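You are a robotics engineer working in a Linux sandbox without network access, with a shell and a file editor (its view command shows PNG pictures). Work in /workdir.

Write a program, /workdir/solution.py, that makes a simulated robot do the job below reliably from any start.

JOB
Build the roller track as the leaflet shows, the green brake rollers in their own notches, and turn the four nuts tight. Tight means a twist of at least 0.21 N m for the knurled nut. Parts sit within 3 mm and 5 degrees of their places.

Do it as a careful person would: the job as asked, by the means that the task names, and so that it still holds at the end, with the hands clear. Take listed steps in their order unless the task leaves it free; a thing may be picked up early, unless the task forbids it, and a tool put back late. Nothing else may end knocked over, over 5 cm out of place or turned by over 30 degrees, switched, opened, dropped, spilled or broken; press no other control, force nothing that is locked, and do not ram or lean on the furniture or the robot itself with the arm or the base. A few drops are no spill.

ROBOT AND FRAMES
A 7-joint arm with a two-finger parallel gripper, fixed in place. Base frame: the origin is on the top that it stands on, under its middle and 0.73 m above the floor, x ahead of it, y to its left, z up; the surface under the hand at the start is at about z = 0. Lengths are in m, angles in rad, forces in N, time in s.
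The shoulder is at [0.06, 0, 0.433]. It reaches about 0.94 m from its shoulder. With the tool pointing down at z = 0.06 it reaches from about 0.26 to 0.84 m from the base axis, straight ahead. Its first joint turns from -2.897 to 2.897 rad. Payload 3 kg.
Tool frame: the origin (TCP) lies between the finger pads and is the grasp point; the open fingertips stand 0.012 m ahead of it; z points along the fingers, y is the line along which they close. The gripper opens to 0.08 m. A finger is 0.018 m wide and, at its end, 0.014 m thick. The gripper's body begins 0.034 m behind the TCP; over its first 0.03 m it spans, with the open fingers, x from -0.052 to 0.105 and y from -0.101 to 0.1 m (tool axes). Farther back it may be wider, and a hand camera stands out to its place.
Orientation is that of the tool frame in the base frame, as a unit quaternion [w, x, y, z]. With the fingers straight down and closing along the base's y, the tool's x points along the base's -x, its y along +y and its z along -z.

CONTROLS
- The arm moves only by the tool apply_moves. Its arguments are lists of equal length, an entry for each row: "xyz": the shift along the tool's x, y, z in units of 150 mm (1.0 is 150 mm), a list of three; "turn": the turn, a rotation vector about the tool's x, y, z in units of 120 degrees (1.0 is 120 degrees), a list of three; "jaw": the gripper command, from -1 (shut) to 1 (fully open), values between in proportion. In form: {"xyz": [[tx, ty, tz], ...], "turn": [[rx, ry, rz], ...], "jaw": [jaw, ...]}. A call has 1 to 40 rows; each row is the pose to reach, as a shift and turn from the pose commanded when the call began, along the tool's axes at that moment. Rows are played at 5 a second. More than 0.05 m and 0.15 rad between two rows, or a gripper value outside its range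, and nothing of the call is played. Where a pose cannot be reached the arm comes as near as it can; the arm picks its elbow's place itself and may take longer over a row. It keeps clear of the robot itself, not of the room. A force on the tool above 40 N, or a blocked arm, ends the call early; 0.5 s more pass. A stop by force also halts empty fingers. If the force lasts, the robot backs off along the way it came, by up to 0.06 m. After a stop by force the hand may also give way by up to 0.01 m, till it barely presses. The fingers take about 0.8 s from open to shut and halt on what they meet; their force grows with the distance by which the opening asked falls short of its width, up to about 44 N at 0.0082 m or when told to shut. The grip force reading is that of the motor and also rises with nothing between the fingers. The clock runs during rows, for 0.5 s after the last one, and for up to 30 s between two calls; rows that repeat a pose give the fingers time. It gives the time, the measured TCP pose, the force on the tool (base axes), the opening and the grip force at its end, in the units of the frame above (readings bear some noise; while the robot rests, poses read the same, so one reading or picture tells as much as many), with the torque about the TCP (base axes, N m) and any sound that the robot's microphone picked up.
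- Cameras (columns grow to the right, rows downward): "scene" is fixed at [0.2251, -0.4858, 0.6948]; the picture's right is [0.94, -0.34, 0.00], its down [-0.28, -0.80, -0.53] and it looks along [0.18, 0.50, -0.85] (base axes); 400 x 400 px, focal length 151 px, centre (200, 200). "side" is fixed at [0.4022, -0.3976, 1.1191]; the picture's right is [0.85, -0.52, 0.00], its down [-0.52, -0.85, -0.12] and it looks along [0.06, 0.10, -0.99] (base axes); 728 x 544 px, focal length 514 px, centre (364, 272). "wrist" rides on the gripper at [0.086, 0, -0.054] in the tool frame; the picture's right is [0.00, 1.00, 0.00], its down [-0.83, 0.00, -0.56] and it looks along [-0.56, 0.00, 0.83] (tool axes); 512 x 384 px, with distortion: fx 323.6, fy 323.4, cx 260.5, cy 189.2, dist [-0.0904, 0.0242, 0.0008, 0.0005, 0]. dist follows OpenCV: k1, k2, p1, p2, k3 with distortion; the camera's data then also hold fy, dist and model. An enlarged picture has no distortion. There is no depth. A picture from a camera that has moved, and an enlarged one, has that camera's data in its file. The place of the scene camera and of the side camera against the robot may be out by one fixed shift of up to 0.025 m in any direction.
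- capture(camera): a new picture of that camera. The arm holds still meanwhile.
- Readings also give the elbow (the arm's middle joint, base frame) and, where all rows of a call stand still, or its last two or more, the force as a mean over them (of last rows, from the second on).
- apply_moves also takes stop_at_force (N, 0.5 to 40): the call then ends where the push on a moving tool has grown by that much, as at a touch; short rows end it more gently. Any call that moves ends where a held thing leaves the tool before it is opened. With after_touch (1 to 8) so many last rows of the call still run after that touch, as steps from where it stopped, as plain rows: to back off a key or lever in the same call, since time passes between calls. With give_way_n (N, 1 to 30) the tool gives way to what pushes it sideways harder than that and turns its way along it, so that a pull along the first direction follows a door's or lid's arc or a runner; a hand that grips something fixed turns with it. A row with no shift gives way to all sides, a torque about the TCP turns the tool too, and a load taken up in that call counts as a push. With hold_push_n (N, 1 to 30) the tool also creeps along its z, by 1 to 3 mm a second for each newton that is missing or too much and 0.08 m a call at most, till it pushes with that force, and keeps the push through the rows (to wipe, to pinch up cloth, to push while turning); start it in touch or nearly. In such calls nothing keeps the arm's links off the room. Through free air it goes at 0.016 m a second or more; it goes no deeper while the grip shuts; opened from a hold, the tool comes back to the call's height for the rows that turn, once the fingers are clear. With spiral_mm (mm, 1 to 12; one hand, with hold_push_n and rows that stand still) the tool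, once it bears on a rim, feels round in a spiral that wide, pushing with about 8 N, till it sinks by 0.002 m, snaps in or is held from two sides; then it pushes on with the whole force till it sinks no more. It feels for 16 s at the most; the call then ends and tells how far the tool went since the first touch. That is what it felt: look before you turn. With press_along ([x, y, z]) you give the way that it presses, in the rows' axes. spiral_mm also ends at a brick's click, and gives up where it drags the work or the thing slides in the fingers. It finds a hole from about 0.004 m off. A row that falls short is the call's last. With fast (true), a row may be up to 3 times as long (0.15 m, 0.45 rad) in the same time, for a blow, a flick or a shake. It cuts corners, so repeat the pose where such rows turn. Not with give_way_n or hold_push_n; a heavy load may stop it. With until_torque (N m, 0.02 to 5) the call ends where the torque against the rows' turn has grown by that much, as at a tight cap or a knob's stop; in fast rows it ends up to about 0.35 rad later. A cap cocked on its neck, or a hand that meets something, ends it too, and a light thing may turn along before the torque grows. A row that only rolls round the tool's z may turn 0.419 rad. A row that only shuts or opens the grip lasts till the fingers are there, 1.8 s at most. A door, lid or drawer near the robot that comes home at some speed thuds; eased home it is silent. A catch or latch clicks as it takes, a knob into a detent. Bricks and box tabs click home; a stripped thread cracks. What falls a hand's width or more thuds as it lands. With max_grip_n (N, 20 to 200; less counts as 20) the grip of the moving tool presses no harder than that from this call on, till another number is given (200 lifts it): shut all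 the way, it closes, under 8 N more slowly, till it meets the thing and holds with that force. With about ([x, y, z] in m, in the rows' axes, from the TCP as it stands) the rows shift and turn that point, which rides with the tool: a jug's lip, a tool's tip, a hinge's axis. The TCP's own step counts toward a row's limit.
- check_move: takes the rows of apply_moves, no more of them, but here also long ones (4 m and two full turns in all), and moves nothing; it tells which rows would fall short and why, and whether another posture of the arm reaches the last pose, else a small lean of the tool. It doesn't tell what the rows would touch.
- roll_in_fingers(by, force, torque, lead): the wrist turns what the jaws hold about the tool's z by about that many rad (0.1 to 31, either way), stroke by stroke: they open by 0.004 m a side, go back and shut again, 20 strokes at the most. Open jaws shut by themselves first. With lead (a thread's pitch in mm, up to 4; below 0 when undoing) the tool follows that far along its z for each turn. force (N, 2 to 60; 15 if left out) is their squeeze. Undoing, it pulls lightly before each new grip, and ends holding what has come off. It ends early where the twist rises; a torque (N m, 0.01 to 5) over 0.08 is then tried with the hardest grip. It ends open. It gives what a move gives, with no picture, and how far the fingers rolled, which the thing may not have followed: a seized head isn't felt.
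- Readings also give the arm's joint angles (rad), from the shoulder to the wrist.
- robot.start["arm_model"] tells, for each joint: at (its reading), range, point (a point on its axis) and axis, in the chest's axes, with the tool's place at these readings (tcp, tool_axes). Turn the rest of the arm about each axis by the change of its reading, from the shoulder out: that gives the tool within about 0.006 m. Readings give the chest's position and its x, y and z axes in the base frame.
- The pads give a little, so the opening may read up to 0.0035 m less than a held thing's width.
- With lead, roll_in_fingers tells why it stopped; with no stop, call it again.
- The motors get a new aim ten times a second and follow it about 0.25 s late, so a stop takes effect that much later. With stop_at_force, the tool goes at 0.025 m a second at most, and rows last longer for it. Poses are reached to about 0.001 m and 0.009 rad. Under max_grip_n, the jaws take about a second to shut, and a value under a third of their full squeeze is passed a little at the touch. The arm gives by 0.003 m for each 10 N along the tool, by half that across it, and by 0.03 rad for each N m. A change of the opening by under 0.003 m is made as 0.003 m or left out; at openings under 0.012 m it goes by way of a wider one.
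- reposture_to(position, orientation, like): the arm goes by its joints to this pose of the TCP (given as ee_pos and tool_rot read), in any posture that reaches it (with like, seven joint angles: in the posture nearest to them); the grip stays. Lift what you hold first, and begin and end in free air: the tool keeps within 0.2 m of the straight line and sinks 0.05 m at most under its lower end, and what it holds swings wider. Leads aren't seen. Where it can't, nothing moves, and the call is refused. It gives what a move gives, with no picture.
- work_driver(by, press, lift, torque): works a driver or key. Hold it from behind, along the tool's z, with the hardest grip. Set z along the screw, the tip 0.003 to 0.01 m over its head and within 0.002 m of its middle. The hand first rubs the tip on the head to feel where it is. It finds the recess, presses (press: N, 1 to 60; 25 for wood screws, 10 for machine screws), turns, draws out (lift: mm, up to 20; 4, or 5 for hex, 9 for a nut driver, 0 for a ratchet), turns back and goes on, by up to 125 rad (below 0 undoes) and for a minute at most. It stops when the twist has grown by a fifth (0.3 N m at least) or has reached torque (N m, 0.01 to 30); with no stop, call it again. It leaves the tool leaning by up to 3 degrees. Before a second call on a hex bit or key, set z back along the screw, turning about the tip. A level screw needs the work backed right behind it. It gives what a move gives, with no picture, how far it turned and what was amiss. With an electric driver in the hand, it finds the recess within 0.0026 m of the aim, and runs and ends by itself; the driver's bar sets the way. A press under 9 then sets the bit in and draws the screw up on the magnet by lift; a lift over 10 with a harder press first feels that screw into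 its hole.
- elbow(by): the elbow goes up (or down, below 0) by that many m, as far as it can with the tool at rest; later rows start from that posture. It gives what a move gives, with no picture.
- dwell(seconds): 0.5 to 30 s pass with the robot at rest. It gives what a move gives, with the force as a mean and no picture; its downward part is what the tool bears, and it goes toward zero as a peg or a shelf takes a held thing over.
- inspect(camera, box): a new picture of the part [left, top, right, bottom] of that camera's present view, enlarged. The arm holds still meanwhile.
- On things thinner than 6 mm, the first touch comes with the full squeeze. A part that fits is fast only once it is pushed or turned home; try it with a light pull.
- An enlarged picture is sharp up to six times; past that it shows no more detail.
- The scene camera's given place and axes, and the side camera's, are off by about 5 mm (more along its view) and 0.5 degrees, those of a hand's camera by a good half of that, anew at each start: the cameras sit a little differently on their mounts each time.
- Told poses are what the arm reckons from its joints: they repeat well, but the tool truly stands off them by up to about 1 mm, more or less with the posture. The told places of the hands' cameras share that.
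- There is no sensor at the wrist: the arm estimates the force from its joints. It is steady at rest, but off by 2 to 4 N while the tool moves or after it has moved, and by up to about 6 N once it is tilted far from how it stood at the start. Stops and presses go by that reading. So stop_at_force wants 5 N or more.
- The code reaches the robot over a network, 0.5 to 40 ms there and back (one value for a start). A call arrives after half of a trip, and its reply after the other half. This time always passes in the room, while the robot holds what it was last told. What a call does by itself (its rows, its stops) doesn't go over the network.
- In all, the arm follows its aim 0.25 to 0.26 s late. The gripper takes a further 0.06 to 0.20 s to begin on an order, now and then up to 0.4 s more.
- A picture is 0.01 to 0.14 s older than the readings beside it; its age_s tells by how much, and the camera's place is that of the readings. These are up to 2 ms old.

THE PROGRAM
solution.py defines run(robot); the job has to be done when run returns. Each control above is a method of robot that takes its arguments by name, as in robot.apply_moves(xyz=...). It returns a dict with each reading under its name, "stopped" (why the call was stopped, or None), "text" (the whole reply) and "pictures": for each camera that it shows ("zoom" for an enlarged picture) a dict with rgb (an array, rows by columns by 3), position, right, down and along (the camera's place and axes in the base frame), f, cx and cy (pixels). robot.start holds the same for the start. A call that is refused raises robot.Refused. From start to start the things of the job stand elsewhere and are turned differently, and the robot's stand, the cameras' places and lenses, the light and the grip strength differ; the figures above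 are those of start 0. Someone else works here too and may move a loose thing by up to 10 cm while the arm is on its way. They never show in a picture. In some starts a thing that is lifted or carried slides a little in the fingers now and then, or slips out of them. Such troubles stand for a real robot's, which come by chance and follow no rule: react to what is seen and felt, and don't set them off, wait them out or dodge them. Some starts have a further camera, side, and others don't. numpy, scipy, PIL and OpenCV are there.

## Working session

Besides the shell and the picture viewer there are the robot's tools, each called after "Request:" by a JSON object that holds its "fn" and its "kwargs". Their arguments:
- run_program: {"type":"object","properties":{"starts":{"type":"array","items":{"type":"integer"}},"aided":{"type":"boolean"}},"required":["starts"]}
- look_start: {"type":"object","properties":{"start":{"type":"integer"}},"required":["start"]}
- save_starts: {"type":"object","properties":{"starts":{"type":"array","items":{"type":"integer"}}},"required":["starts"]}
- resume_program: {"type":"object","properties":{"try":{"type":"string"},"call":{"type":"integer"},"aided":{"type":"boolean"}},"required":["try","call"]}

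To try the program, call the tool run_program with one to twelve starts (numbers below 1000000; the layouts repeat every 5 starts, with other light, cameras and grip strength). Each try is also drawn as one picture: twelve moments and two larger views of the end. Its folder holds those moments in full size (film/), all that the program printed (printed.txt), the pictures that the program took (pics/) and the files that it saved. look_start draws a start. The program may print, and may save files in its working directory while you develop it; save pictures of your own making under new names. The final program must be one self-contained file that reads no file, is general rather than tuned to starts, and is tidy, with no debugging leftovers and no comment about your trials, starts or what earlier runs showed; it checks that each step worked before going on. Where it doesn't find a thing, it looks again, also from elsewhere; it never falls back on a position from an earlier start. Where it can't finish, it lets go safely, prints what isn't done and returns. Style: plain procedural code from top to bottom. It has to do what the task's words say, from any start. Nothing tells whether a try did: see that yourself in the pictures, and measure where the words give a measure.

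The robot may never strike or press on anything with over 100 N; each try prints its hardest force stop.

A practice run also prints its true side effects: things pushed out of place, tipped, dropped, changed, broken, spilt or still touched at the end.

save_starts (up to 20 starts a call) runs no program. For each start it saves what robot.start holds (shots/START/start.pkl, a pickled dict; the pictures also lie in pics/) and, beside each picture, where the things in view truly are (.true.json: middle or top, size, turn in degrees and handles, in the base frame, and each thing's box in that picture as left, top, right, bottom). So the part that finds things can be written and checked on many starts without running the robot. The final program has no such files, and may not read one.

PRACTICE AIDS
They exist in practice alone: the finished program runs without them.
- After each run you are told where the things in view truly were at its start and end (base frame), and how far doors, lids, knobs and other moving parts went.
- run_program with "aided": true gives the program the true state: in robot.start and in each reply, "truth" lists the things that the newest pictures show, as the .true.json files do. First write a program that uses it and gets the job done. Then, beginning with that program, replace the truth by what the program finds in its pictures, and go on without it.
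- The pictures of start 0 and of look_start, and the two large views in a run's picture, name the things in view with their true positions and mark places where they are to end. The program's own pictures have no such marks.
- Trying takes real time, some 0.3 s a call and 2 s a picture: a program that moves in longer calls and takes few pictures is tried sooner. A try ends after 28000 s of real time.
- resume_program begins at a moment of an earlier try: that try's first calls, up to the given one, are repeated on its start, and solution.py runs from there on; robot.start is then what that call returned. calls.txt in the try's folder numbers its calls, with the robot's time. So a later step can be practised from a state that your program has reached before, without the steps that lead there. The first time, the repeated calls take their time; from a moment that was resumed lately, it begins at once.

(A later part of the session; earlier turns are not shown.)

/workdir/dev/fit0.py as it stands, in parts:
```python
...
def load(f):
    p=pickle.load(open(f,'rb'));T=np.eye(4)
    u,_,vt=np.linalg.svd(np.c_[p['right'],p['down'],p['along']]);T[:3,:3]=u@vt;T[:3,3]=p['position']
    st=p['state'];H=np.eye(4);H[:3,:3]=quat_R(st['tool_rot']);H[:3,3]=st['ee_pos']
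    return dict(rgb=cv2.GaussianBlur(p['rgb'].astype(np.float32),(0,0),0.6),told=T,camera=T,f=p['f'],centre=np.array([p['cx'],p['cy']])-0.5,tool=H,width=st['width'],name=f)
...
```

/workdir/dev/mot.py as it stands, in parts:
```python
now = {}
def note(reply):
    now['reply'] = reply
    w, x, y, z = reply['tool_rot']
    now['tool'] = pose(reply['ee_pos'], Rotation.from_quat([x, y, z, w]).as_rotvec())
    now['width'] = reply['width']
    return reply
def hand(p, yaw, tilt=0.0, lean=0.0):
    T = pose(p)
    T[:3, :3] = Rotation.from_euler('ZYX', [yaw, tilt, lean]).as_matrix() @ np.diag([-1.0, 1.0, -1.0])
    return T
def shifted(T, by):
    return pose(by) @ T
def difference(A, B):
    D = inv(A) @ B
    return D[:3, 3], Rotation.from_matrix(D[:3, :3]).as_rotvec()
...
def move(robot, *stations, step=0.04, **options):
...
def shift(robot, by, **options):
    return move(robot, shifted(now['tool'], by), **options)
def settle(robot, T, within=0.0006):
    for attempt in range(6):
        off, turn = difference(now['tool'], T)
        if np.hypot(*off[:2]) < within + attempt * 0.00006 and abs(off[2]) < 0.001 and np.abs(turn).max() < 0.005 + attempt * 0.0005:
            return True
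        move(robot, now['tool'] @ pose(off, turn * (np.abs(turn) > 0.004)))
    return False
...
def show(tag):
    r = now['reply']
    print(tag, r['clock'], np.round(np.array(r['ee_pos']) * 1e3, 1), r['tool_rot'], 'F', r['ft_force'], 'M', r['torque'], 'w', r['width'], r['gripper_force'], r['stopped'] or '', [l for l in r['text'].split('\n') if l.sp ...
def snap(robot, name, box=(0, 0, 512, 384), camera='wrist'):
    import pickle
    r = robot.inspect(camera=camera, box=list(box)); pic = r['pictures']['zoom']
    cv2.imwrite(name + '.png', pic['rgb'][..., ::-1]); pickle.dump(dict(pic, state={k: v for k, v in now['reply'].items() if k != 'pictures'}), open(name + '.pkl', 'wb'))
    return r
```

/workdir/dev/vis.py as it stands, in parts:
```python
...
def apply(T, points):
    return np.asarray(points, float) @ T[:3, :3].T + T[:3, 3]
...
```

View /workdir/v/a.png

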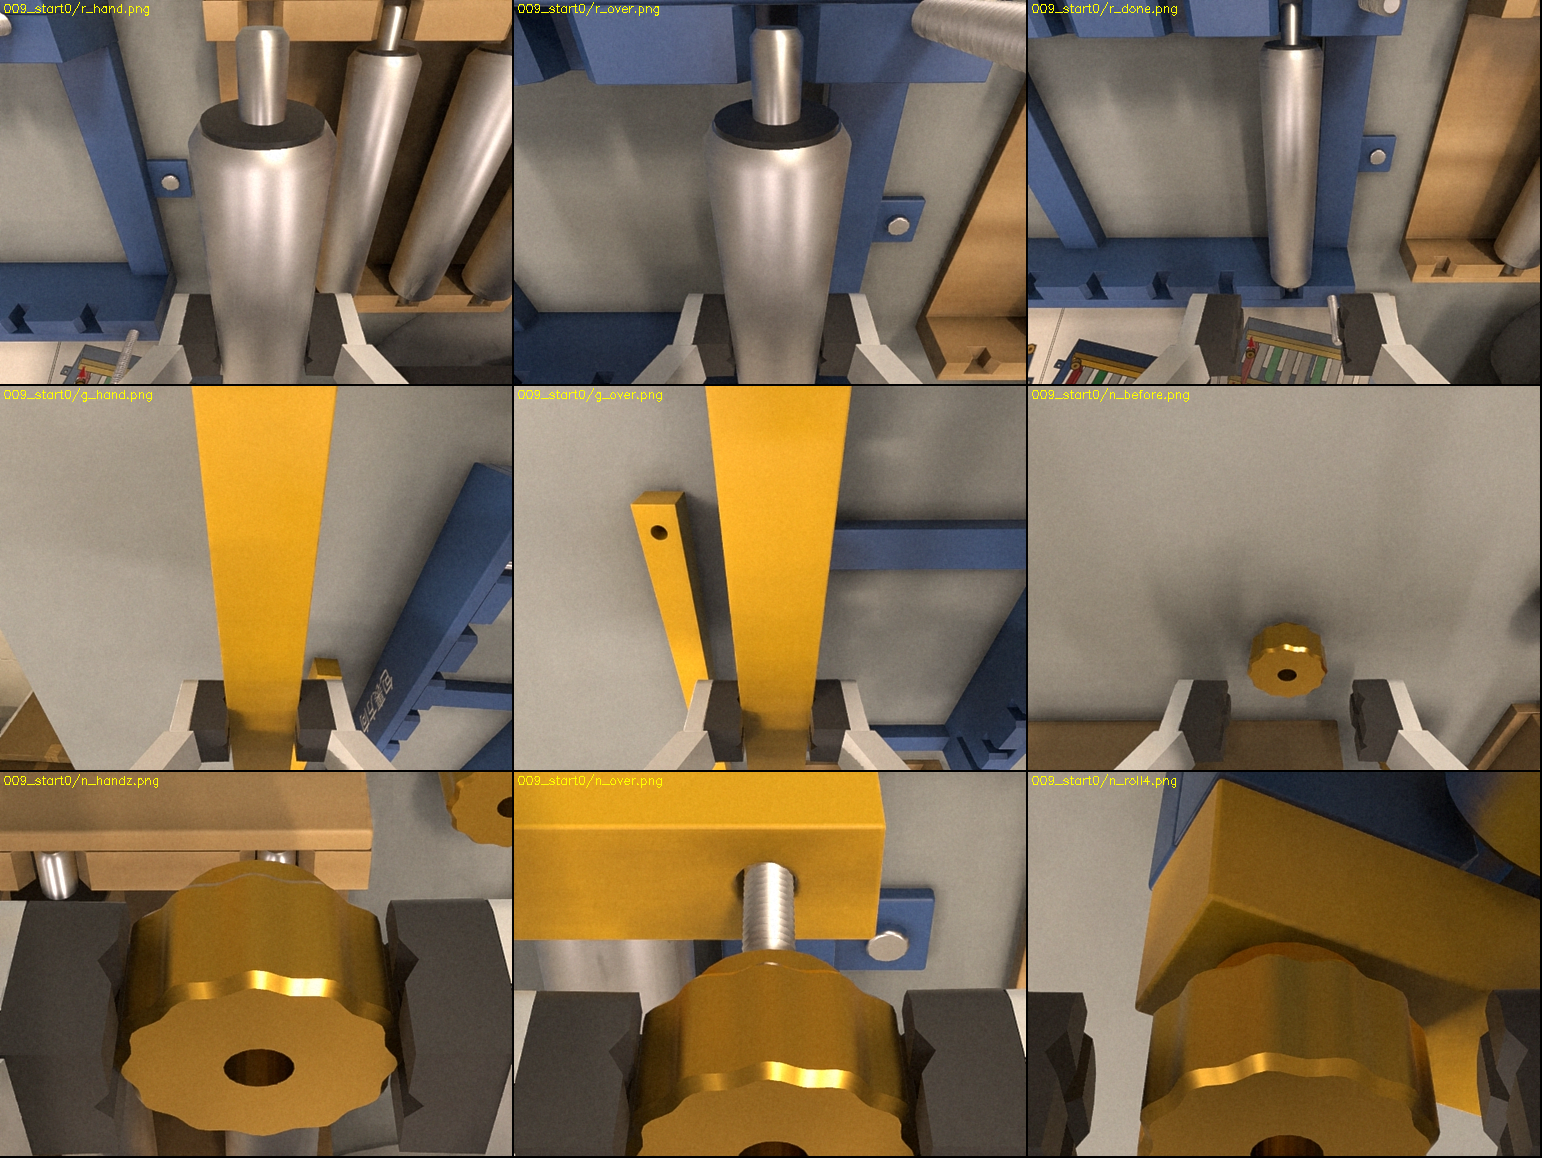

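View /workdir/v/b.png

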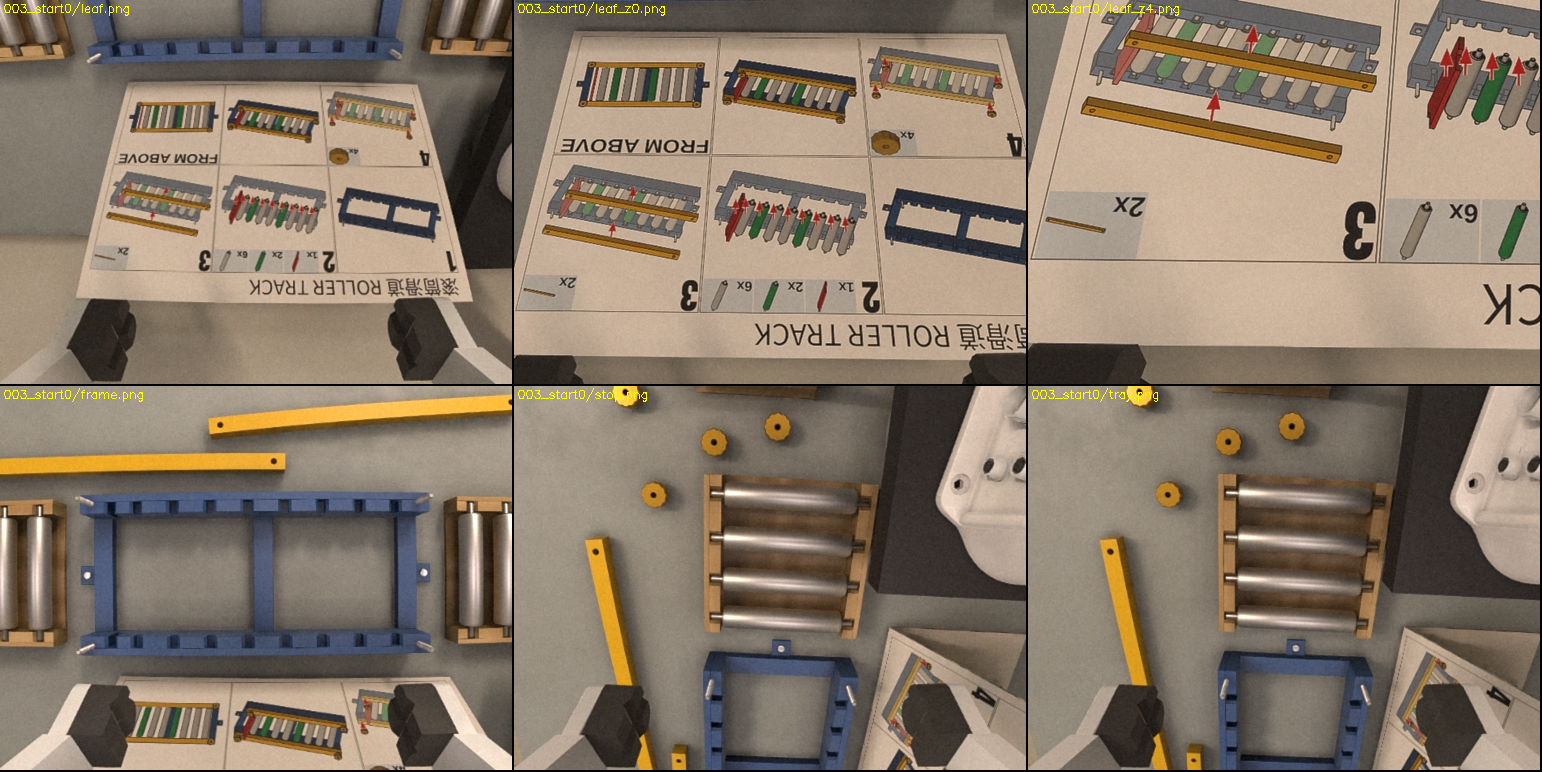

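View /workdir/v/c.png

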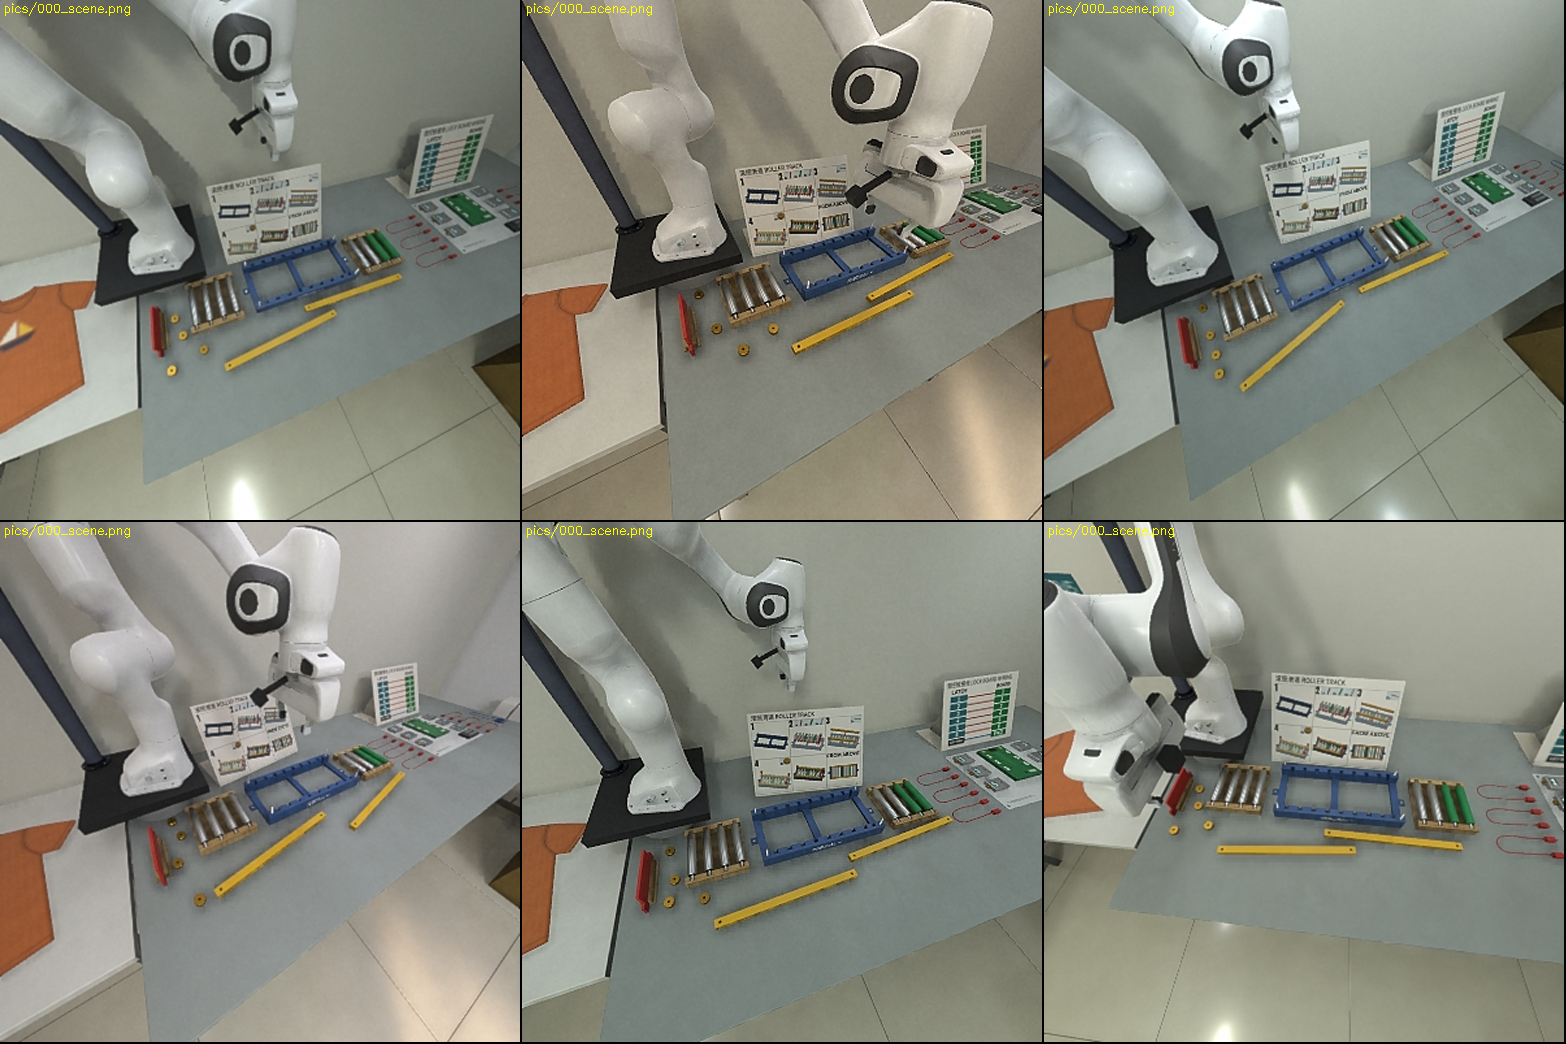

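```bash
cd /workdir; head -c 1200 shots/0/pics/000_scene.true.json; echo; python3 - <<'E'
import json
for s in range(5):
    seen={}
    for k in (s,s+5,s+10,s+15):
      import glob
      for f in glob.glob(f'shots/{k}/pics/*.true.json'):
        d=json.load(open(f)); d=d if isinstance(d,list) else d.get('things',d)
        for t in d:
            if 'roller' in t['name'] and 'leaflet' not in t['name']: continue
            seen[json.dumps({a:b for a,b in t.items() if 'box' not in a})]=1
    print(s)
    for k in sorted(seen): print('  ',k[:200])
E
cat dev/e6.py | head -40; head -c 1500 runs/008_start3/printed.txt
```

```text
{"time_s": 0.0, "things": [{"name": "steel roller", "centre": [0.213, -0.208, 0.026], "size": [0.026, 0.162, 0.026], "yaw": 0.0, "tilt": 0, "foot_top_z": [0.013, 0.039], "box": [173, 211, 185, 243]}, {"name": "steel roller", "centre": [0.783, -0.208, 0.026], "size": [0.026, 0.162, 0.026], "yaw": 0.0, "tilt": 0, "foot_top_z": [0.013, 0.039], "box": [274, 181, 293, 206]}, {"name": "steel roller", "centre": [0.121, -0.208, 0.026], "size": [0.026, 0.162, 0.026], "yaw": 0.0, "tilt": 0, "foot_top_z": [0.013, 0.039], "box": [154, 217, 165, 250]}, {"name": "green brake roller", "centre": [0.829, -0.208, 0.026], "size": [0.026, 0.162, 0.026], "yaw": 0.0, "tilt": 0, "foot_top_z": [0.013, 0.039], "box": [281, 179, 301, 203]}, {"name": "steel roller", "centre": [0.737, -0.208, 0.026], "size": [0.026, 0.162, 0.026], "yaw": 0.0, "tilt": 0, "foot_top_z": [0.013, 0.039], "box": [267, 183, 286, 208]}, {"name": "steel roller", "centre": [0.075, -0.208, 0.026], "size": [0.026, 0.162, 0.026], "yaw": 0.0, "tilt": 0, "foot_top_z": [0.013, 0.039], "box": [144, 220, 155, 254]}, {"name": "green brake roller", "centre": [0.875, -0.208, 0.026], "size": [0.026, 0.162, 0.026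], "yaw": 0.0, "tilt": 0, "foot_top_
0
   {"name": "end stop", "centre": [-0.045, -0.25, 0.038], "size": [0.008, 0.163, 0.066], "yaw": 0.0, "tilt": 0, "foot_top_z": [0.005, 0.071]}
   {"name": "guide rail", "centre": [0.331, -0.405, 0.009], "size": [0.4, 0.02, 0.018], "yaw": 6.0, "tilt": 0, "foot_top_z": [0.0, 0.018]}
   {"name": "guide rail", "centre": [0.637, -0.343, 0.009], "size": [0.4, 0.02, 0.018], "yaw": -1.0, "tilt": 0, "foot_top_z": [0.0, 0.018]}
   {"name": "guide rail", "centre": [0.638, -0.342, 0.009], "size": [0.4, 0.02, 0.018], "yaw": -1.0, "tilt": 0, "foot_top_z": [0.0, 0.018]}
   {"name": "knurled nut", "centre": [-0.02, -0.379, 0.009], "size": [0.028, 0.028, 0.017], "yaw": -91.0, "tilt": 0, "foot_top_z": [0.0, 0.017]}
   {"name": "knurled nut", "centre": [0.006, -0.226, 0.009], "size": [0.028, 0.028, 0.017], "yaw": -89.0, "tilt": 0, "foot_top_z": [0.0, 0.017]}
   {"name": "knurled nut", "centre": [0.024, -0.289, 0.009], "size": [0.028, 0.028, 0.017], "yaw": -117.0, "tilt": 0, "foot_top_z": [0.0, 0.017]}
   {"name": "knurled nut", "centre": [0.08, -0.353, 0.009], "size": [0.028, 0.028, 0.017], "yaw": -57.0, "tilt": 0, "foot_top_z": [0.0, 0.017]}
   {"name": "knurled nut", "centre": [0.08, -0.354, 0.009], "size": [0.028, 0.028, 0.017], "yaw": -57.0, "tilt": 0, "foot_top_z": [0.0, 0.017]}
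   {"name": "track leaflet", "centre": [0.439, 0.022, 0.133], "size": [0.42, 0.193, 0.265], "yaw": -1.0, "tilt": 0, "foot_top_z": [0.0, 0.265]}
1
   {"name": "end stop", "centre": [-0.045, -0.25, 0.038], "size": [0.008, 0.163, 0.066], "yaw": 0.0, "tilt": 0, "foot_top_z": [0.005, 0.071]}
   {"name": "guide rail", "centre": [0.377, -0.415, 0.009], "size": [0.4, 0.02, 0.018], "yaw": 1.0, "tilt": 0, "foot_top_z": [0.0, 0.018]}
   {"name": "guide rail", "centre": [0.644, -0.357, 0.009], "size": [0.4, 0.02, 0.018], "yaw": 5.0, "tilt": 0, "foot_top_z": [0.0, 0.018]}
   {"name": "knurled nut", "centre": [-0.002, -0.151, 0.009], "size": [0.028, 0.028, 0.017], "yaw": -66.0, "tilt": 0, "foot_top_z": [0.0, 0.017]}
   {"name": "knurled nut", "centre": [0.021, -0.286, 0.009], "size": [0.028, 0.028, 0.017], "yaw": -83.0, "tilt": 0, "foot_top_z": [0.0, 0.017]}
   {"name": "knurled nut", "centre": [0.067, -0.37, 0.009], "size": [0.028, 0.028, 0.017], "yaw": -63.0, "tilt": 0, "foot_top_z": [0.0, 0.017]}
   {"name": "knurled nut", "centre": [0.155, -0.348, 0.009], "size": [0.028, 0.028, 0.017], "yaw": -115.0, "tilt": 0, "foot_top_z": [0.0, 0.017]}
   {"name": "track leaflet", "centre": [0.419, 0.027, 0.133], "size": [0.42, 0.193, 0.265], "yaw": -5.0, "tilt": 0, "foot_top_z": [0.0, 0.265]}
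2
   {"name": "end stop", "centre": [-0.045, -0.25, 0.038], "size": [0.008, 0.163, 0.066], "yaw": 0.0, "tilt": 0, "foot_top_z": [0.005, 0.071]}
   {"name": "guide rail", "centre": [0.256, -0.392, 0.009], "size": [0.4, 0.02, 0.018], "yaw": 13.0, "tilt": 0, "foot_top_z": [0.0, 0.018]}
   {"name": "guide rail", "centre": [0.726, -0.342, 0.009], "size": [0.4, 0.02, 0.018], "yaw": -2.0, "tilt": 0, "foot_top_z": [0.0, 0.018]}
   {"name": "knurled nut", "centre": [0.011, -0.156, 0.009], "size": [0.028, 0.028, 0.017], "yaw": -111.0, "tilt": 0, "foot_top_z": [0.0, 0.017]}
   {"name": "knurled nut", "centre": [0.015, -0.255, 0.009], "size": [0.028, 0.028, 0.017], "yaw": -73.0, "tilt": 0, "foot_top_z": [0.0, 0.017]}
   {"name": "knurled nut", "centre": [0.015, -0.374, 0.009], "size": [0.028, 0.028, 0.017], "yaw": -110.0, "tilt": 0, "foot_top_z": [0.0, 0.017]}
   {"name": "knurled nut", "centre": [0.018, -0.32, 0.009], "size": [0.028, 0.028, 0.017], "yaw": -85.0, "tilt": 0, "foot_top_z": [0.0, 0.017]}
   {"name": "track leaflet", "centre": [0.572, 0.057, 0.133], "size": [0.42, 0.193, 0.265], "yaw": -5.0, "tilt": 0, "foot_top_z": [0.0, 0.265]}
3
   {"name": "end stop", "centre": [-0.045, -0.25, 0.038], "size": [0.008, 0.163, 0.066], "yaw": 0.0, "tilt": 0, "foot_top_z": [0.005, 0.071]}
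   {"name": "guide rail", "centre": [0.254, -0.381, 0.009], "size": [0.4, 0.02, 0.018], "yaw": 9.0, "tilt": 0, "foot_top_z": [0.0, 0.018]}
   {"name": "guide rail", "centre": [0.689, -0.389, 0.009], "size": [0.4, 0.02, 0.018], "yaw": 13.0, "tilt": 0, "foot_top_z": [0.0, 0.018]}
   {"name": "knurled nut", "centre": [-0.005, -0.29, 0.009], "size": [0.028, 0.028, 0.017], "yaw": -92.0, "tilt": 0, "foot_top_z": [0.0, 0.017]}
   {"name": "knurled nut", "centre": [0.009, -0.142, 0.009], "size": [0.028, 0.028, 0.017], "yaw": -52.0, "tilt": 0, "foot_top_z": [0.0, 0.017]}
   {"name": "knurled nut", "centre": [0.02, -0.406, 0.009], "size": [0.028, 0.028, 0.017], "yaw": -85.0, "tilt": 0, "foot_top_z": [0.0, 0.017]}
   {"name": "knurled nut", "centre": [0.023, -0.207, 0.009], "size": [0.028, 0.028, 0.017], "yaw": -111.0, "tilt": 0, "foot_top_z": [0.0, 0.017]}
   {"name": "track leaflet", "centre": [0.399, 0.074, 0.133], "size": [0.42, 0.193, 0.265], "yaw": 8.0, "tilt": 0, "foot_top_z": [0.0, 0.265]}
4
   {"name": "end stop", "centre": [-0.045, -0.25, 0.038], "size": [0.008, 0.163, 0.066], "yaw": 0.0, "tilt": 0, "foot_top_z": [0.005, 0.071]}
   {"name": "guide rail", "centre": [0.321, -0.403, 0.009], "size": [0.4, 0.02, 0.018], "yaw": 2.0, "tilt": 0, "foot_top_z": [0.0, 0.018]}
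   {"name": "guide rail", "centre": [0.726, -0.335, 0.009], "size": [0.4, 0.02, 0.018], "yaw": 4.0, "tilt": 0, "foot_top_z": [0.0, 0.018]}
   {"name": "knurled nut", "centre": [0.008, -0.17, 0.009], "size": [0.028, 0.028, 0.017], "yaw": -89.0, "tilt": 0, "foot_top_z": [0.0, 0.017]}
   {"name": "knurled nut", "centre": [0.011, -0.324, 0.009], "size": [0.028, 0.028, 0.017], "yaw": -121.0, "tilt": 0, "foot_top_z": [0.0, 0.017]}
   {"name": "knurled nut", "centre": [0.024, -0.266, 0.009], "size": [0.028, 0.028, 0.017], "yaw": -79.0, "tilt": 0, "foot_top_z": [0.0, 0.017]}
   {"name": "knurled nut", "centre": [0.101, -0.341, 0.009], "size": [0.028, 0.028, 0.017], "yaw": -99.0, "tilt": 0, "foot_top_z": [0.0, 0.017]}
   {"name": "track leaflet", "centre": [0.53, 0.041, 0.133], "size": [0.42, 0.193, 0.265], "yaw": -9.0, "tilt": 0, "foot_top_z": [0.0, 0.265]}
import re
def run(robot):
    note(robot.start)
    go(robot, [S['p'][0], S['p'][1], 0.38], tool_R(0))
    go(robot, [0.4, -0.3, 0.3], tool_R(0), jaw=0)
    def chk(tag, p, R):
        d = S['R'].T @ (np.array(p) - S['p']); w = Rot.from_matrix(S['R'].T @ R).as_rotvec()
        n = 20
        t = robot.check_move(xyz=[list(d * k / n / .15) for k in range(1, n + 1)], turn=[list(w * k / n / np.radians(120)) for k in range(1, n + 1)], jaw=[0] * n)['text']
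        t = t.replace('would fall short: ', '').replace('no clear posture reaches the last pose from here', 'NOPOST').replace("the arm would meet the robot's body", 'BODY')
        print(tag, t[t.find('('):] if '(' in t else t)
    def rep(p, R, like):
        try: r = note(robot.reposture_to(position=list(p), orientation=R_quat(R), like=like)); print(brief(r))
        except robot.Refused as e: print('refused', e)
    go(robot, [0.2, -0.38, 0.2], tool_R(0.6))
    for like in ([-1.6, 0.4, 0, 2.8, 0, 0.3, -3.2], [-1.6, 0.7, 0, 2.5, -2.4, -0.1, -1.1], [-1.6, 0.7, 0, 2.5, 2.4, -0.1, .7]):
        rep([0.02, -0.24, 0.12], tool_R(np.pi / 2, -0.15), like)
        for yaw in [90, 110]:
            for a in [0, 0.2, 0.3, 0.4, 0.5, 0.6]:
                chk(f'yaw {yaw} lean {a}', [0.009, -0.146, 0.018], tool_R(np.radians(yaw), -a))
        for y in [-0.16, -0.175, -0.19, -0.207]:
            for a in [0, 0.2, 0.4]:
                chk(f'y {y} lean {a}', [0.009, y, 0.016], tool_R(np.pi / 2, -a))
clock=6.3 ee_pos=[0.0204, -0.2397, 0.1201] tool_rot=[0.051, -0.705, 0.705, 0.051] ft_force=[-0.5, -1.2, 1.0] torque=[0.15, -0.21, -0.12] width=0.04 gripper_force=0.1 joint angles=[-1.756, 0.194, -0.082, 3.035, -0.398, 0.058, -3.009] stopped=None
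yaw 90 lean 0 (row 14: BODY; short by 0.008 m and 0.0 rad; NOPOST)
yaw 90 lean 0.2 (row 15: BODY; short by 0.006 m and 0.0 rad; NOPOST; it does with the tool turned by [0.524, 0.0, 0.0] rad about the base axes)
yaw 90 lean 0.3 (row 16: BODY; short by 0.007 m and 0.0 rad; NOPOST; it does with the tool turned by [0.524, 0.0, 0.0] rad about the base axes)
yaw 90 lean 0.4 (row 17: BODY; short by 0.006 m and 0.017 rad; NOPOST; it does with the tool turned by [0.262, 0.0, 0.0] rad about the base axes)
yaw 90 lean 0.5 (row 18: BODY; short by 0.003 m and 0.017 rad; NOPOST; it does with the tool turned by [0.192, 0.157, 0.087] rad about the base axes)
yaw 90 lean 0.6 (row 20: BODY; short by 0.005 m and 0.017 rad; NOPOST; it does with the tool turned by [0.192, 0.157, 0.105] rad about the base axes)
yaw 110 lean 0 (row 14: BODY; short by 0.01 m and 0.017 rad; NOPOST)
yaw 110 lean 0.2 (row 15: BODY; short by 0.008 m and 0.017 rad; NOPOST; it does with the tool turned by [0.489, 0.175, 0.0] rad about the base axes)
yaw 110 lean 0.3 (row 15: BODY; short by 0.003 m and 0.017 rad; NOPOST; it does with the tool turned by [0.489, 0.175, 0.0] rad about the base axes)
yaw 110 lean 0.4 (row 16: BODY; short by 0.004 m and 0.017 rad; NOPOST; it does with t
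```

```bash
cd /workdir; cut -c1-150 runs/009_start0/calls.txt | sed -n 15,70p
```

```text
15 23.8 s apply_moves
16 23.8 s inspect
17 26.8 s apply_moves
18 28.0 s apply_moves
19 28.9 s apply_moves
20 29.6 s apply_moves
21 31.9 s apply_moves
22 32.9 s apply_moves
23 34.7 s apply_moves
24 34.8 s inspect
25 36.7 s apply_moves
26 37.4 s apply_moves
27 38.2 s apply_moves
28 38.2 s inspect
29 38.2 s inspect
30 46.4 s apply_moves
31 46.4 s inspect
32 46.5 s inspect
33 47.6 s apply_moves
34 48.7 s apply_moves
35 52.3 s apply_moves
36 53.3 s apply_moves
37 54.2 s apply_moves
38 54.2 s inspect
39 56.2 s apply_moves
40 57.1 s apply_moves
41 59.0 s apply_moves
42 59.0 s inspect
43 59.1 s inspect
44 60.8 s apply_moves
45 61.5 s apply_moves
46 62.3 s apply_moves
47 63.0 s apply_moves
48 63.0 s inspect
49 66.6 s apply_moves
50 66.7 s inspect
51 108.7 s roll_in_fingers
52 108.8 s inspect
53 151.6 s roll_in_fingers
54 151.6 s inspect
55 202.5 s roll_in_fingers
56 202.5 s inspect
57 235.0 s roll_in_fingers
58 235.1 s inspect
59 247.6 s roll_in_fingers
60 247.7 s inspect
61 248.6 s apply_moves
```

```bash
cd /workdir; cat > dev/e8.py <<'E'
def run(robot):
    note(robot.start); now['jaw'] = -1
    P = np.array([.4746, -.2855, .098])
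    def brief(tag):
        r = now['reply']; T = now['tool']
        e = Rotation.from_matrix(T[:3,:3] @ np.diag([-1.,1,-1])).as_euler('ZYX')
        print(tag, ((T[:3,3]-P)*1e3).round(1), (e*1e3).round(0), r['ft_force'], r['torque'], (r['stopped'] or '')[:18])
    for dx, dy, yaw in [(1,0,0),(2,0,0),(3,0,0),(-2,0,0),(0,1,0),(0,2,0),(0,3,0),(0,-2,0),(0,0,.5),(0,0,1),(1,1,.5)]:
        settle(robot, hand(P + [dx*1e-3, dy*1e-3, 0], np.radians(yaw))); brief(f'{dx} {dy} {yaw}')
        shift(robot, [0, 0, -.014], step=.001, stop_at_force=8); brief('    down')
        shift(robot, [0, 0, P[2] - now['tool'][2,3]], step=.004)
E
cat dev/vis.py dev/mot.py dev/e8.py > solution.py
```

```text
(no output)
```

Request:
{"fn": "resume_program", "kwargs": {"try": "009_start0", "call": 27}}

```text
start 0: the program ran to its end; ended at 95 s after 41 calls; force stops 0; side effects: track rail0 is still touched; picture: runs/010_start0/film.png
truly, at the start (base frame, m): steel roller middle [0.213, -0.208, 0.026], turned 0.0 degrees; steel roller middle [0.783, -0.208, 0.026], turned 0.0 degrees; steel roller middle [0.121, -0.208, 0.026], turned 0.0 degrees; green brake roller middle [0.829, -0.208, 0.026], turned 0.0 degrees; steel roller middle [0.737, -0.208, 0.026], turned 0.0 degrees; steel roller middle [0.075, -0.208, 0.026], turned 0.0 degrees; green brake roller middle [0.875, -0.208, 0.026], turned 0.0 degrees; steel roller middle [0.167, -0.208, 0.026], turned 0.0 degrees; end stop middle [-0.045, -0.25, 0.038], turned 0.0 degrees; guide rail middle [0.331, -0.405, 0.009], turned 6.0 degrees; guide rail middle [0.637, -0.343, 0.009], turned -1.0 degrees; knurled nut middle [-0.02, -0.379, 0.009], turned -91.0 degrees; knurled nut middle [0.08, -0.354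, 0.009], turned -57.0 degrees; knurled nut middle [0.024, -0.289, 0.009], turned -117.0 degrees; knurled nut middle [0.006, -0.226, 0.009], turned -89.0 degrees; track leaflet middle [0.439, 0.022, 0.133], turned -1.0 degrees
truly, at the end (base frame, m): steel roller middle [0.315, -0.204, 0.036], turned 0.0 degrees; steel roller middle [0.783, -0.208, 0.026], turned 0.0 degrees; steel roller middle [0.121, -0.208, 0.026], turned 0.0 degrees; green brake roller middle [0.829, -0.208, 0.026], turned 0.0 degrees; steel roller middle [0.737, -0.208, 0.026], turned 0.0 degrees; steel roller middle [0.075, -0.208, 0.026], turned 0.0 degrees; green brake roller middle [0.875, -0.208, 0.026], turned 0.0 degrees; steel roller middle [0.167, -0.208, 0.026], turned 0.0 degrees; end stop middle [-0.045, -0.25, 0.038], turned 0.0 degrees; guide rail middle [0.476, -0.285, 0.088], turned 0.0 degrees; guide rail middle [0.637, -0.343, 0.009], turned -1.0 degrees; knurled nut middle [-0.02, -0.379, 0.009], turned -91.0 degrees; knurled nut middle [0.08, -0.354, 0.009], turned -57.0 degrees; knurled nut middle [0.024, -0.289, 0.009], turned -117.0 degrees; knurled nut middle [0.006, -0.226, 0.009], turned -89.0 degrees; track leaflet middle [0.439, 0.022, 0.133], turned -1.0 degrees
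1 0 0 [ 0.9  0.3 -0.1] [ 4. -4.  4.] [-1.0, -0.5, -1.3] [0.13, -0.05, -0.11] 
    down [ 2.   0.4 -4.3] [ 4. -4.  4.] [0.7, 0.0, 0.0] [0.19, 0.02, 0.01] stopped in row 9: 
2 0 0 [ 1.5  0.2 -0.1] [ 2. -4.  4.] [0.7, -0.2, -3.4] [0.27, 0.05, -0.17] 
    down [ 2.5  0.5 -4.3] [ 4. -8.  4.] [-1.1, 0.8, -1.6] [0.06, -0.22, -0.1] stopped in row 9: 
3 0 0 [ 3.4 -0.1  0.4] [ 4. -4.  4.] [-2.1, 0.6, -4.0] [0.15, -0.27, -0.14] 
    down [ 4.1 -0.4 -4.3] [ 4. -6.  4.] [-1.9, -0.1, -0.5] [0.15, -0.34, -0.26] stopped in row 9: 
-2 0 0 [-2.3  0.4 -0.7] [ 2. -4.  4.] [-0.8, 0.6, -1.8] [-0.07, 0.01, -0.26] 
    down [ -1.3  -0.1 -13.6] [ 4. -6.  4.] [2.4, 0.5, 1.0] [0.13, -0.06, -0.09] 
0 1 0 [0.3 0.9 0.4] [ 2. -4.  4.] [-1.0, 0.2, -1.7] [0.11, -0.28, -0.28] 
    down [  0.5   1.1 -13.4] [ 2. -4.  4.] [-1.0, 0.0, -1.0] [0.0, -0.08, -0.14] 
0 2 0 [0.4 2.  0.5] [ 4. -4.  4.] [-1.0, -0.1, -3.5] [0.2, -0.07, -0.04] 
    down [  0.3   1.1 -13. ] [ 2. -6. -0.] [-2.2, -2.4, -0.2] [0.03, -0.48, 0.01] 
0 3 0 [-0.2  3.5  0.3] [ 4. -4.  4.] [-2.3, 0.2, -3.5] [0.02, -0.26, -0.31] 
    down [-0.3  3.3 -4.2] [ 4. -4.  4.] [-2.4, 1.3, 0.6] [-0.05, 0.33, -0.2] stopped in row 8: 
0 -2 0 [-0.4 -2.   0.3] [ 4. -4.  4.] [-0.8, 2.0, -2.5] [-0.12, 0.03, -0.17] 
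    down [ 0.7 -2.4 -4.4] [ 4. -4.  4.] [-2.0, 1.0, 1.7] [0.11, 0.23, -0.31] stopped in row 9: 
0 0 0.5 [-0.1  0.1  0.6] [12.  4.  4.] [-1.0, 0.5, -1.9] [0.07, -0.2, -0.1] 
    down [ 0.1  0.4 -9.1] [10. -6.  4.] [-0.8, 1.4, -0.6] [-0.11, -0.35, 0.05] stopped in row 13:
0 0 1 [-0.4  0.  -0.3] [18. -4.  4.] [0.0, 0.6, -2.0] [0.05, 0.02, -0.09] 
    down [-0.3 -0.6 -4.3] [18.  2.  2.] [-0.5, 1.1, 0.7] [-0.03, 0.08, -0.13] stopped in row 8: 
1 1 0.5 [1.1 1.4 0. ] [ 8. -2.  2.] [-1.2, 0.5, -0.2] [0.05, -0.03, -0.26] 
    down [ 0.6  1.1 -7.5] [ 10. -12.   2.] [-1.3, -0.4, -0.7] [0.29, -0.4, -0.06] stopped in row 13:
```

```bash
cd /workdir; cat > dev/e8.py <<'E'
def run(robot):
    note(robot.start); now['jaw'] = -1
    P = np.array([.4746, -.2855, .098])
    def brief(tag):
        r = now['reply']; T = now['tool']
        e = Rotation.from_matrix(T[:3,:3] @ np.diag([-1.,1,-1])).as_euler('ZYX')
        print(tag, r['clock'], ((T[:3,3]-P)*1e3).round(1), (e*1e3).round(0), r['ft_force'], r['torque'], (r['stopped'] or '')[:18])
    for dx, dy, yaw in [(3,0,0),(0,-3,0),(0,0,1),(2,2,-1)]:
        settle(robot, hand(P + [dx*1e-3, dy*1e-3, 0], np.radians(yaw))); brief(f'{dx} {dy} {yaw}')
        shift(robot, [0, 0, -.014], step=.001, stop_at_force=8); brief('    down')
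        move(robot, now['tool'], now['tool'], hold_push_n=12, spiral_mm=5); brief('    spiral'); show('')
        shift(robot, [0, 0, P[2] - now['tool'][2,3]], step=.004)
        snap(robot, f's{dx}{dy}{yaw}', (200, 100, 500, 325), 'side')
E
cat dev/vis.py dev/mot.py dev/e8.py > solution.py
```

```text
(no output)
```

Request:
{"fn": "resume_program", "kwargs": {"try": "009_start0", "call": 27}}

```text
start 0: the program ran to its end; ended at 80 s after 23 calls; force stops 0; side effects: track rail0 is still touched; picture: runs/011_start0/film.png
truly, at the start (base frame, m): steel roller middle [0.213, -0.208, 0.026], turned 0.0 degrees; steel roller middle [0.783, -0.208, 0.026], turned 0.0 degrees; steel roller middle [0.121, -0.208, 0.026], turned 0.0 degrees; green brake roller middle [0.829, -0.208, 0.026], turned 0.0 degrees; steel roller middle [0.737, -0.208, 0.026], turned 0.0 degrees; steel roller middle [0.075, -0.208, 0.026], turned 0.0 degrees; green brake roller middle [0.875, -0.208, 0.026], turned 0.0 degrees; steel roller middle [0.167, -0.208, 0.026], turned 0.0 degrees; end stop middle [-0.045, -0.25, 0.038], turned 0.0 degrees; guide rail middle [0.331, -0.405, 0.009], turned 6.0 degrees; guide rail middle [0.637, -0.343, 0.009], turned -1.0 degrees; knurled nut middle [-0.02, -0.379, 0.009], turned -91.0 degrees; knurled nut middle [0.08, -0.354, 0.009], turned -57.0 degrees; knurled nut middle [0.024, -0.289, 0.009], turned -117.0 degrees; knurled nut middle [0.006, -0.226, 0.009], turned -89.0 degrees; track leaflet middle [0.439, 0.022, 0.133], turned -1.0 degrees
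truly, at the end (base frame, m): steel roller middle [0.315, -0.204, 0.036], turned 0.0 degrees; steel roller middle [0.783, -0.208, 0.026], turned 0.0 degrees; steel roller middle [0.121, -0.208, 0.026], turned 0.0 degrees; green brake roller middle [0.829, -0.208, 0.026], turned 0.0 degrees; steel roller middle [0.737, -0.208, 0.026], turned 0.0 degrees; steel roller middle [0.075, -0.208, 0.026], turned 0.0 degrees; green brake roller middle [0.875, -0.208, 0.026], turned 0.0 degrees; steel roller middle [0.167, -0.208, 0.026], turned 0.0 degrees; end stop middle [-0.045, -0.25, 0.038], turned 0.0 degrees; guide rail middle [0.475, -0.283, 0.089], turned -1.0 degrees; guide rail middle [0.637, -0.343, 0.009], turned -1.0 degrees; knurled nut middle [-0.02, -0.379, 0.009], turned -91.0 degrees; knurled nut middle [0.08, -0.354, 0.009], turned -57.0 degrees; knurled nut middle [0.024, -0.289, 0.009], turned -117.0 degrees; knurled nut middle [0.006, -0.226, 0.009], turned -89.0 degrees; track leaflet middle [0.439, 0.022, 0.133], turned -1.0 degrees
 is held from two sides; the commanded pose is now the measured one ['mean force: [-2.06, 0.22, 4.47]', 'the tool went since the first touch: [-0.0031, 0.0001, -0.0301]', 'stopped in row 2: it sank and bears again, or is held from two sides; the commanded pose is now the measured one']
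0 -3 0 51.8 [-0.7 -2.7  0. ] [-2. -4.  0.] [-0.2, -0.3, -1.6] [0.21, -0.21, -0.23] 
    down 54.1 [-0.4 -3.1 -4.3] [ -0. -10.   6.] [-1.1, 0.8, -0.1] [-0.03, -0.39, -0.1] stopped in row 8: 
    spiral 59.4 [ -0.8  -0.9 -34.6] [ 0. 24.  0.] [-0.4, 0.5, 4.6] [0.08, 0.61, -0.18] stopped in row 2: 
 59.4 [ 473.8 -286.4   63.4] [-0.012, 0.0, 1.0, 0.0] F [-0.4, 0.5, 4.6] M [0.08, 0.61, -0.18] w 0.0195 43.9 stopped in row 2: it sank and bears again, or is held from two sides; the commanded pose is now the measured one ['mean force: [-1.14, 0.9, 4.64]', 'the tool went since the first touch: [-0.0009, 0.0025, -0.0301]', 'stopped in row 2: it sank and bears again, or is held from two sides; the commanded pose is now the measured one']
0 0 1 62.6 [-0.4 -0.2 -0.4] [18.  2.  4.] [-1.6, 0.1, -3.0] [0.13, -0.11, -0.1] 
    down 64.7 [-1.   0.5 -4.6] [16. 12.  2.] [-0.6, 1.2, 2.0] [-0.02, 0.41, -0.16] stopped in row 8: 
    spiral 69.5 [  0.7  -1.5 -19.1] [14. 46.  4.] [-2.3, 2.3, 3.3] [-0.15, 0.32, -0.18] stopped in row 2: 
 69.5 [ 475.3 -287.    78.9] [-0.023, -0.007, 1.0, 0.002] F [-2.3, 2.3, 3.3] M [-0.15, 0.32, -0.18] w 0.0195 44.1 stopped in row 2: it sank and bears again, or is held from two sides; the commanded pose is now the measured one ['mean force: [-1.17, 1.53, 5.81]', 'the tool went since the first touch: [0.0008, -0.0016, -0.0145]', 'stopped in row 2: it sank and bears again, or is held from two sides; the commanded pose is now the measured one']
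2 2 -1 72.5 [ 1.3  2.  -0.2] [-12.   4.   4.] [-6.8, 0.5, -2.2] [0.08, -0.2, 0.11] 
    down 75.5 [ 1.   1.5 -9. ] [-12.  -8.   4.] [-3.9, 1.8, 4.6] [0.02, 0.61, -0.16] stopped in row 12:
    spiral 78.5 [  0.7   2.8 -19.1] [-14.  42.  -4.] [-0.6, 0.5, 2.6] [0.09, 0.22, -0.22] stopped in row 2: 
 78.5 [ 475.3 -282.7   78.9] [-0.021, 0.007, 1.0, -0.002] F [-0.6, 0.5, 2.6] M [0.09, 0.22, -0.22] w 0.0195 43.9 stopped in row 2: it sank and bears again, or is held from two sides; the commanded pose is now the measured one ['mean force: [-2.21, 0.96, 5.71]', 'the tool went since the first touch: [-0.0003, 0.0013, -0.0096]', 'stopped in row 2: it sank and bears again, or is held from two sides; the commanded pose is now the measured one']
```

```bash
cd /workdir; cat > dev/e8.py <<'E'
def run(robot):
    note(robot.start); now['jaw'] = -1
    P = np.array([.2888, -.2858, .095])
    def brief(tag):
        r = now['reply']; T = now['tool']
        e = Rotation.from_matrix(T[:3,:3] @ np.diag([-1.,1,-1])).as_euler('ZYX')
        print(tag, r['clock'], ((T[:3,3]-P)*1e3).round(1), (e*1e3).round(0)[1:], r['ft_force'], (r['stopped'] or '')[:38])
    for dx, dy in [(4,0),(0,4),(0,-4),(-3,0),(3,0),(0,3),(0,-3),(2,0),(-2,0),(0,2),(0,-2),(0,0)]:
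        settle(robot, hand(P + [dx*1e-3, dy*1e-3, 0], np.pi/2)); brief(f'{dx} {dy}')
        shift(robot, [0, 0, -.014], step=.001, stop_at_force=8); brief('    down')
        if dx == 4: move(robot, now['tool'], now['tool'], hold_push_n=10, spiral_mm=5); brief('    spiral')
        shift(robot, [0, 0, P[2] - now['tool'][2,3]], step=.004, stop_at_force=15)
        if now['reply']['stopped']: brief('    STUCK'); break
E
cat dev/vis.py dev/mot.py dev/e8.py > solution.py
```

```text
(no output)
```

Request:
{"fn": "resume_program", "kwargs": {"try": "009_start0", "call": 47}}

```text
start 0: the program ran to its end; ended at 72 s after 4 calls; force stops 0; side effects: track nut01 is still touched; picture: runs/012_start0/film.png
truly, at the start (base frame, m): steel roller middle [0.213, -0.208, 0.026], turned 0.0 degrees; steel roller middle [0.783, -0.208, 0.026], turned 0.0 degrees; steel roller middle [0.121, -0.208, 0.026], turned 0.0 degrees; green brake roller middle [0.829, -0.208, 0.026], turned 0.0 degrees; steel roller middle [0.737, -0.208, 0.026], turned 0.0 degrees; steel roller middle [0.075, -0.208, 0.026], turned 0.0 degrees; green brake roller middle [0.875, -0.208, 0.026], turned 0.0 degrees; steel roller middle [0.167, -0.208, 0.026], turned 0.0 degrees; end stop middle [-0.045, -0.25, 0.038], turned 0.0 degrees; guide rail middle [0.331, -0.405, 0.009], turned 6.0 degrees; guide rail middle [0.637, -0.343, 0.009], turned -1.0 degrees; knurled nut middle [-0.02, -0.379, 0.009], turned -91.0 degrees; knurled nut middle [0.08, -0.354, 0.009], turned -57.0 degrees; knurled nut middle [0.024, -0.289, 0.009], turned -117.0 degrees; knurled nut middle [0.006, -0.226, 0.009], turned -89.0 degrees; track leaflet middle [0.439, 0.022, 0.133], turned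 -1.0 degrees
truly, at the end (base frame, m): steel roller middle [0.315, -0.204, 0.036], turned 0.0 degrees; steel roller middle [0.783, -0.208, 0.026], turned 0.0 degrees; steel roller middle [0.121, -0.208, 0.026], turned 0.0 degrees; green brake roller middle [0.829, -0.208, 0.026], turned 0.0 degrees; steel roller middle [0.737, -0.208, 0.026], turned 0.0 degrees; steel roller middle [0.075, -0.208, 0.026], turned 0.0 degrees; green brake roller middle [0.875, -0.208, 0.026], turned 0.0 degrees; steel roller middle [0.167, -0.208, 0.026], turned 0.0 degrees; end stop middle [-0.045, -0.25, 0.038], turned 0.0 degrees; guide rail middle [0.475, -0.286, 0.054], turned 0.0 degrees; guide rail middle [0.637, -0.343, 0.009], turned -1.0 degrees; knurled nut middle [-0.02, -0.379, 0.009], turned -91.0 degrees; knurled nut middle [0.289, -0.286, 0.077], turned -68.0 degrees; knurled nut middle [0.024, -0.289, 0.009], turned -117.0 degrees; knurled nut middle [0.006, -0.226, 0.009], turned -89.0 degrees; track leaflet middle [0.439, 0.022, 0.133], turned -1.0 degrees
4 0 63.7 [4.3 0.1 0.4] [1. 1.] [-2.2, 1.6, -1.5] 
    down 65.6 [ 3.8  0.  -4.5] [1. 1.] [-2.0, 1.5, 0.2] stopped in row 7: the force on the too
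    spiral 70.8 [  0.5  -0.6 -10.8] [3. 0.] [-1.5, -0.2, 1.4] stopped in row 2: it sank and bears ag
    STUCK 71.8 [  0.5  -0.6 -10.8] [3. 0.] [-1.4, 0.1, 1.6] stopped in row 3: the force on the too
```

```bash
cd /workdir; cat > dev/e9.py <<'E'
CAM = np.array([.086, 0, -.054]); AX = np.array([-.562, 0, .827])
def viewpoint(target, dist, yaw, tilt=0., lean=0.):
    T = hand((0, 0, 0), yaw, tilt, lean)
    return shifted(T, np.array(target) - apply(T, CAM + AX * dist))
def run(robot):
    import pickle
    note(robot.start); now['jaw'] = 1
    H = np.pi / 2
    def shot(name, box=(0, 0, 512, 384), camera='wrist'):
        r = robot.inspect(camera=camera, box=list(box)); pic = r['pictures']['zoom']
        pickle.dump(dict(pic, state={k: v for k, v in now['reply'].items() if k != 'pictures'}, truth=r.get('truth')), open(name + '.pkl', 'wb'))
        cv2.imwrite(name + '.png', pic['rgb'][..., ::-1])
    def go(name, T):
        move(robot, T); off, turn = difference(now['tool'], T)
        if np.linalg.norm(off) > .003 or np.linalg.norm(turn) > .03: print(name, 'short', off.round(3), turn.round(2), now['reply']['joint angles'])
        shot(name)
    shot('scene', (0, 0, 400, 400), 'scene')
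    p = now['tool'][:3, 3]
    move(robot, shifted(now['tool'], [0, 0, max(0, .38 - p[2])]))
    go('S1', viewpoint((.47, -.25, 0), .45, H, .45))
    go('S2', viewpoint((.8, -.27, 0), .40, H, .45))
    go('L', viewpoint((.49, .03, .13), .42, H))
    go('C1', viewpoint((.58, -.205, .03), .22, H))
    go('C4', viewpoint((.55, -.205, .03), .3, -.7, .3))
    go('C2', viewpoint((.42, -.205, .03), .24, 0))
    go('C3', viewpoint((.36, -.205, .03), .22, H))
    go('S3', viewpoint((.1, -.3, 0), .38, H, .25))
    go('R1', hand((.075, -.228, .142), H))
    go('E1', hand((-.045, -.28, .17), H))
    go('N1', hand((.02, -.24, .12), H))
    go('G1', viewpoint((.3, -.39, 0), .33, H, .4))
    go('G2', viewpoint((.68, -.36, 0), .33, H, .4))
    go('R2', hand((.737, -.228, .142), H))
    go('R3', hand((.81, -.228, .142), H, 0, 0))
E
cat dev/vis.py dev/mot.py dev/e9.py > solution.py
```

```text
(no output)
```

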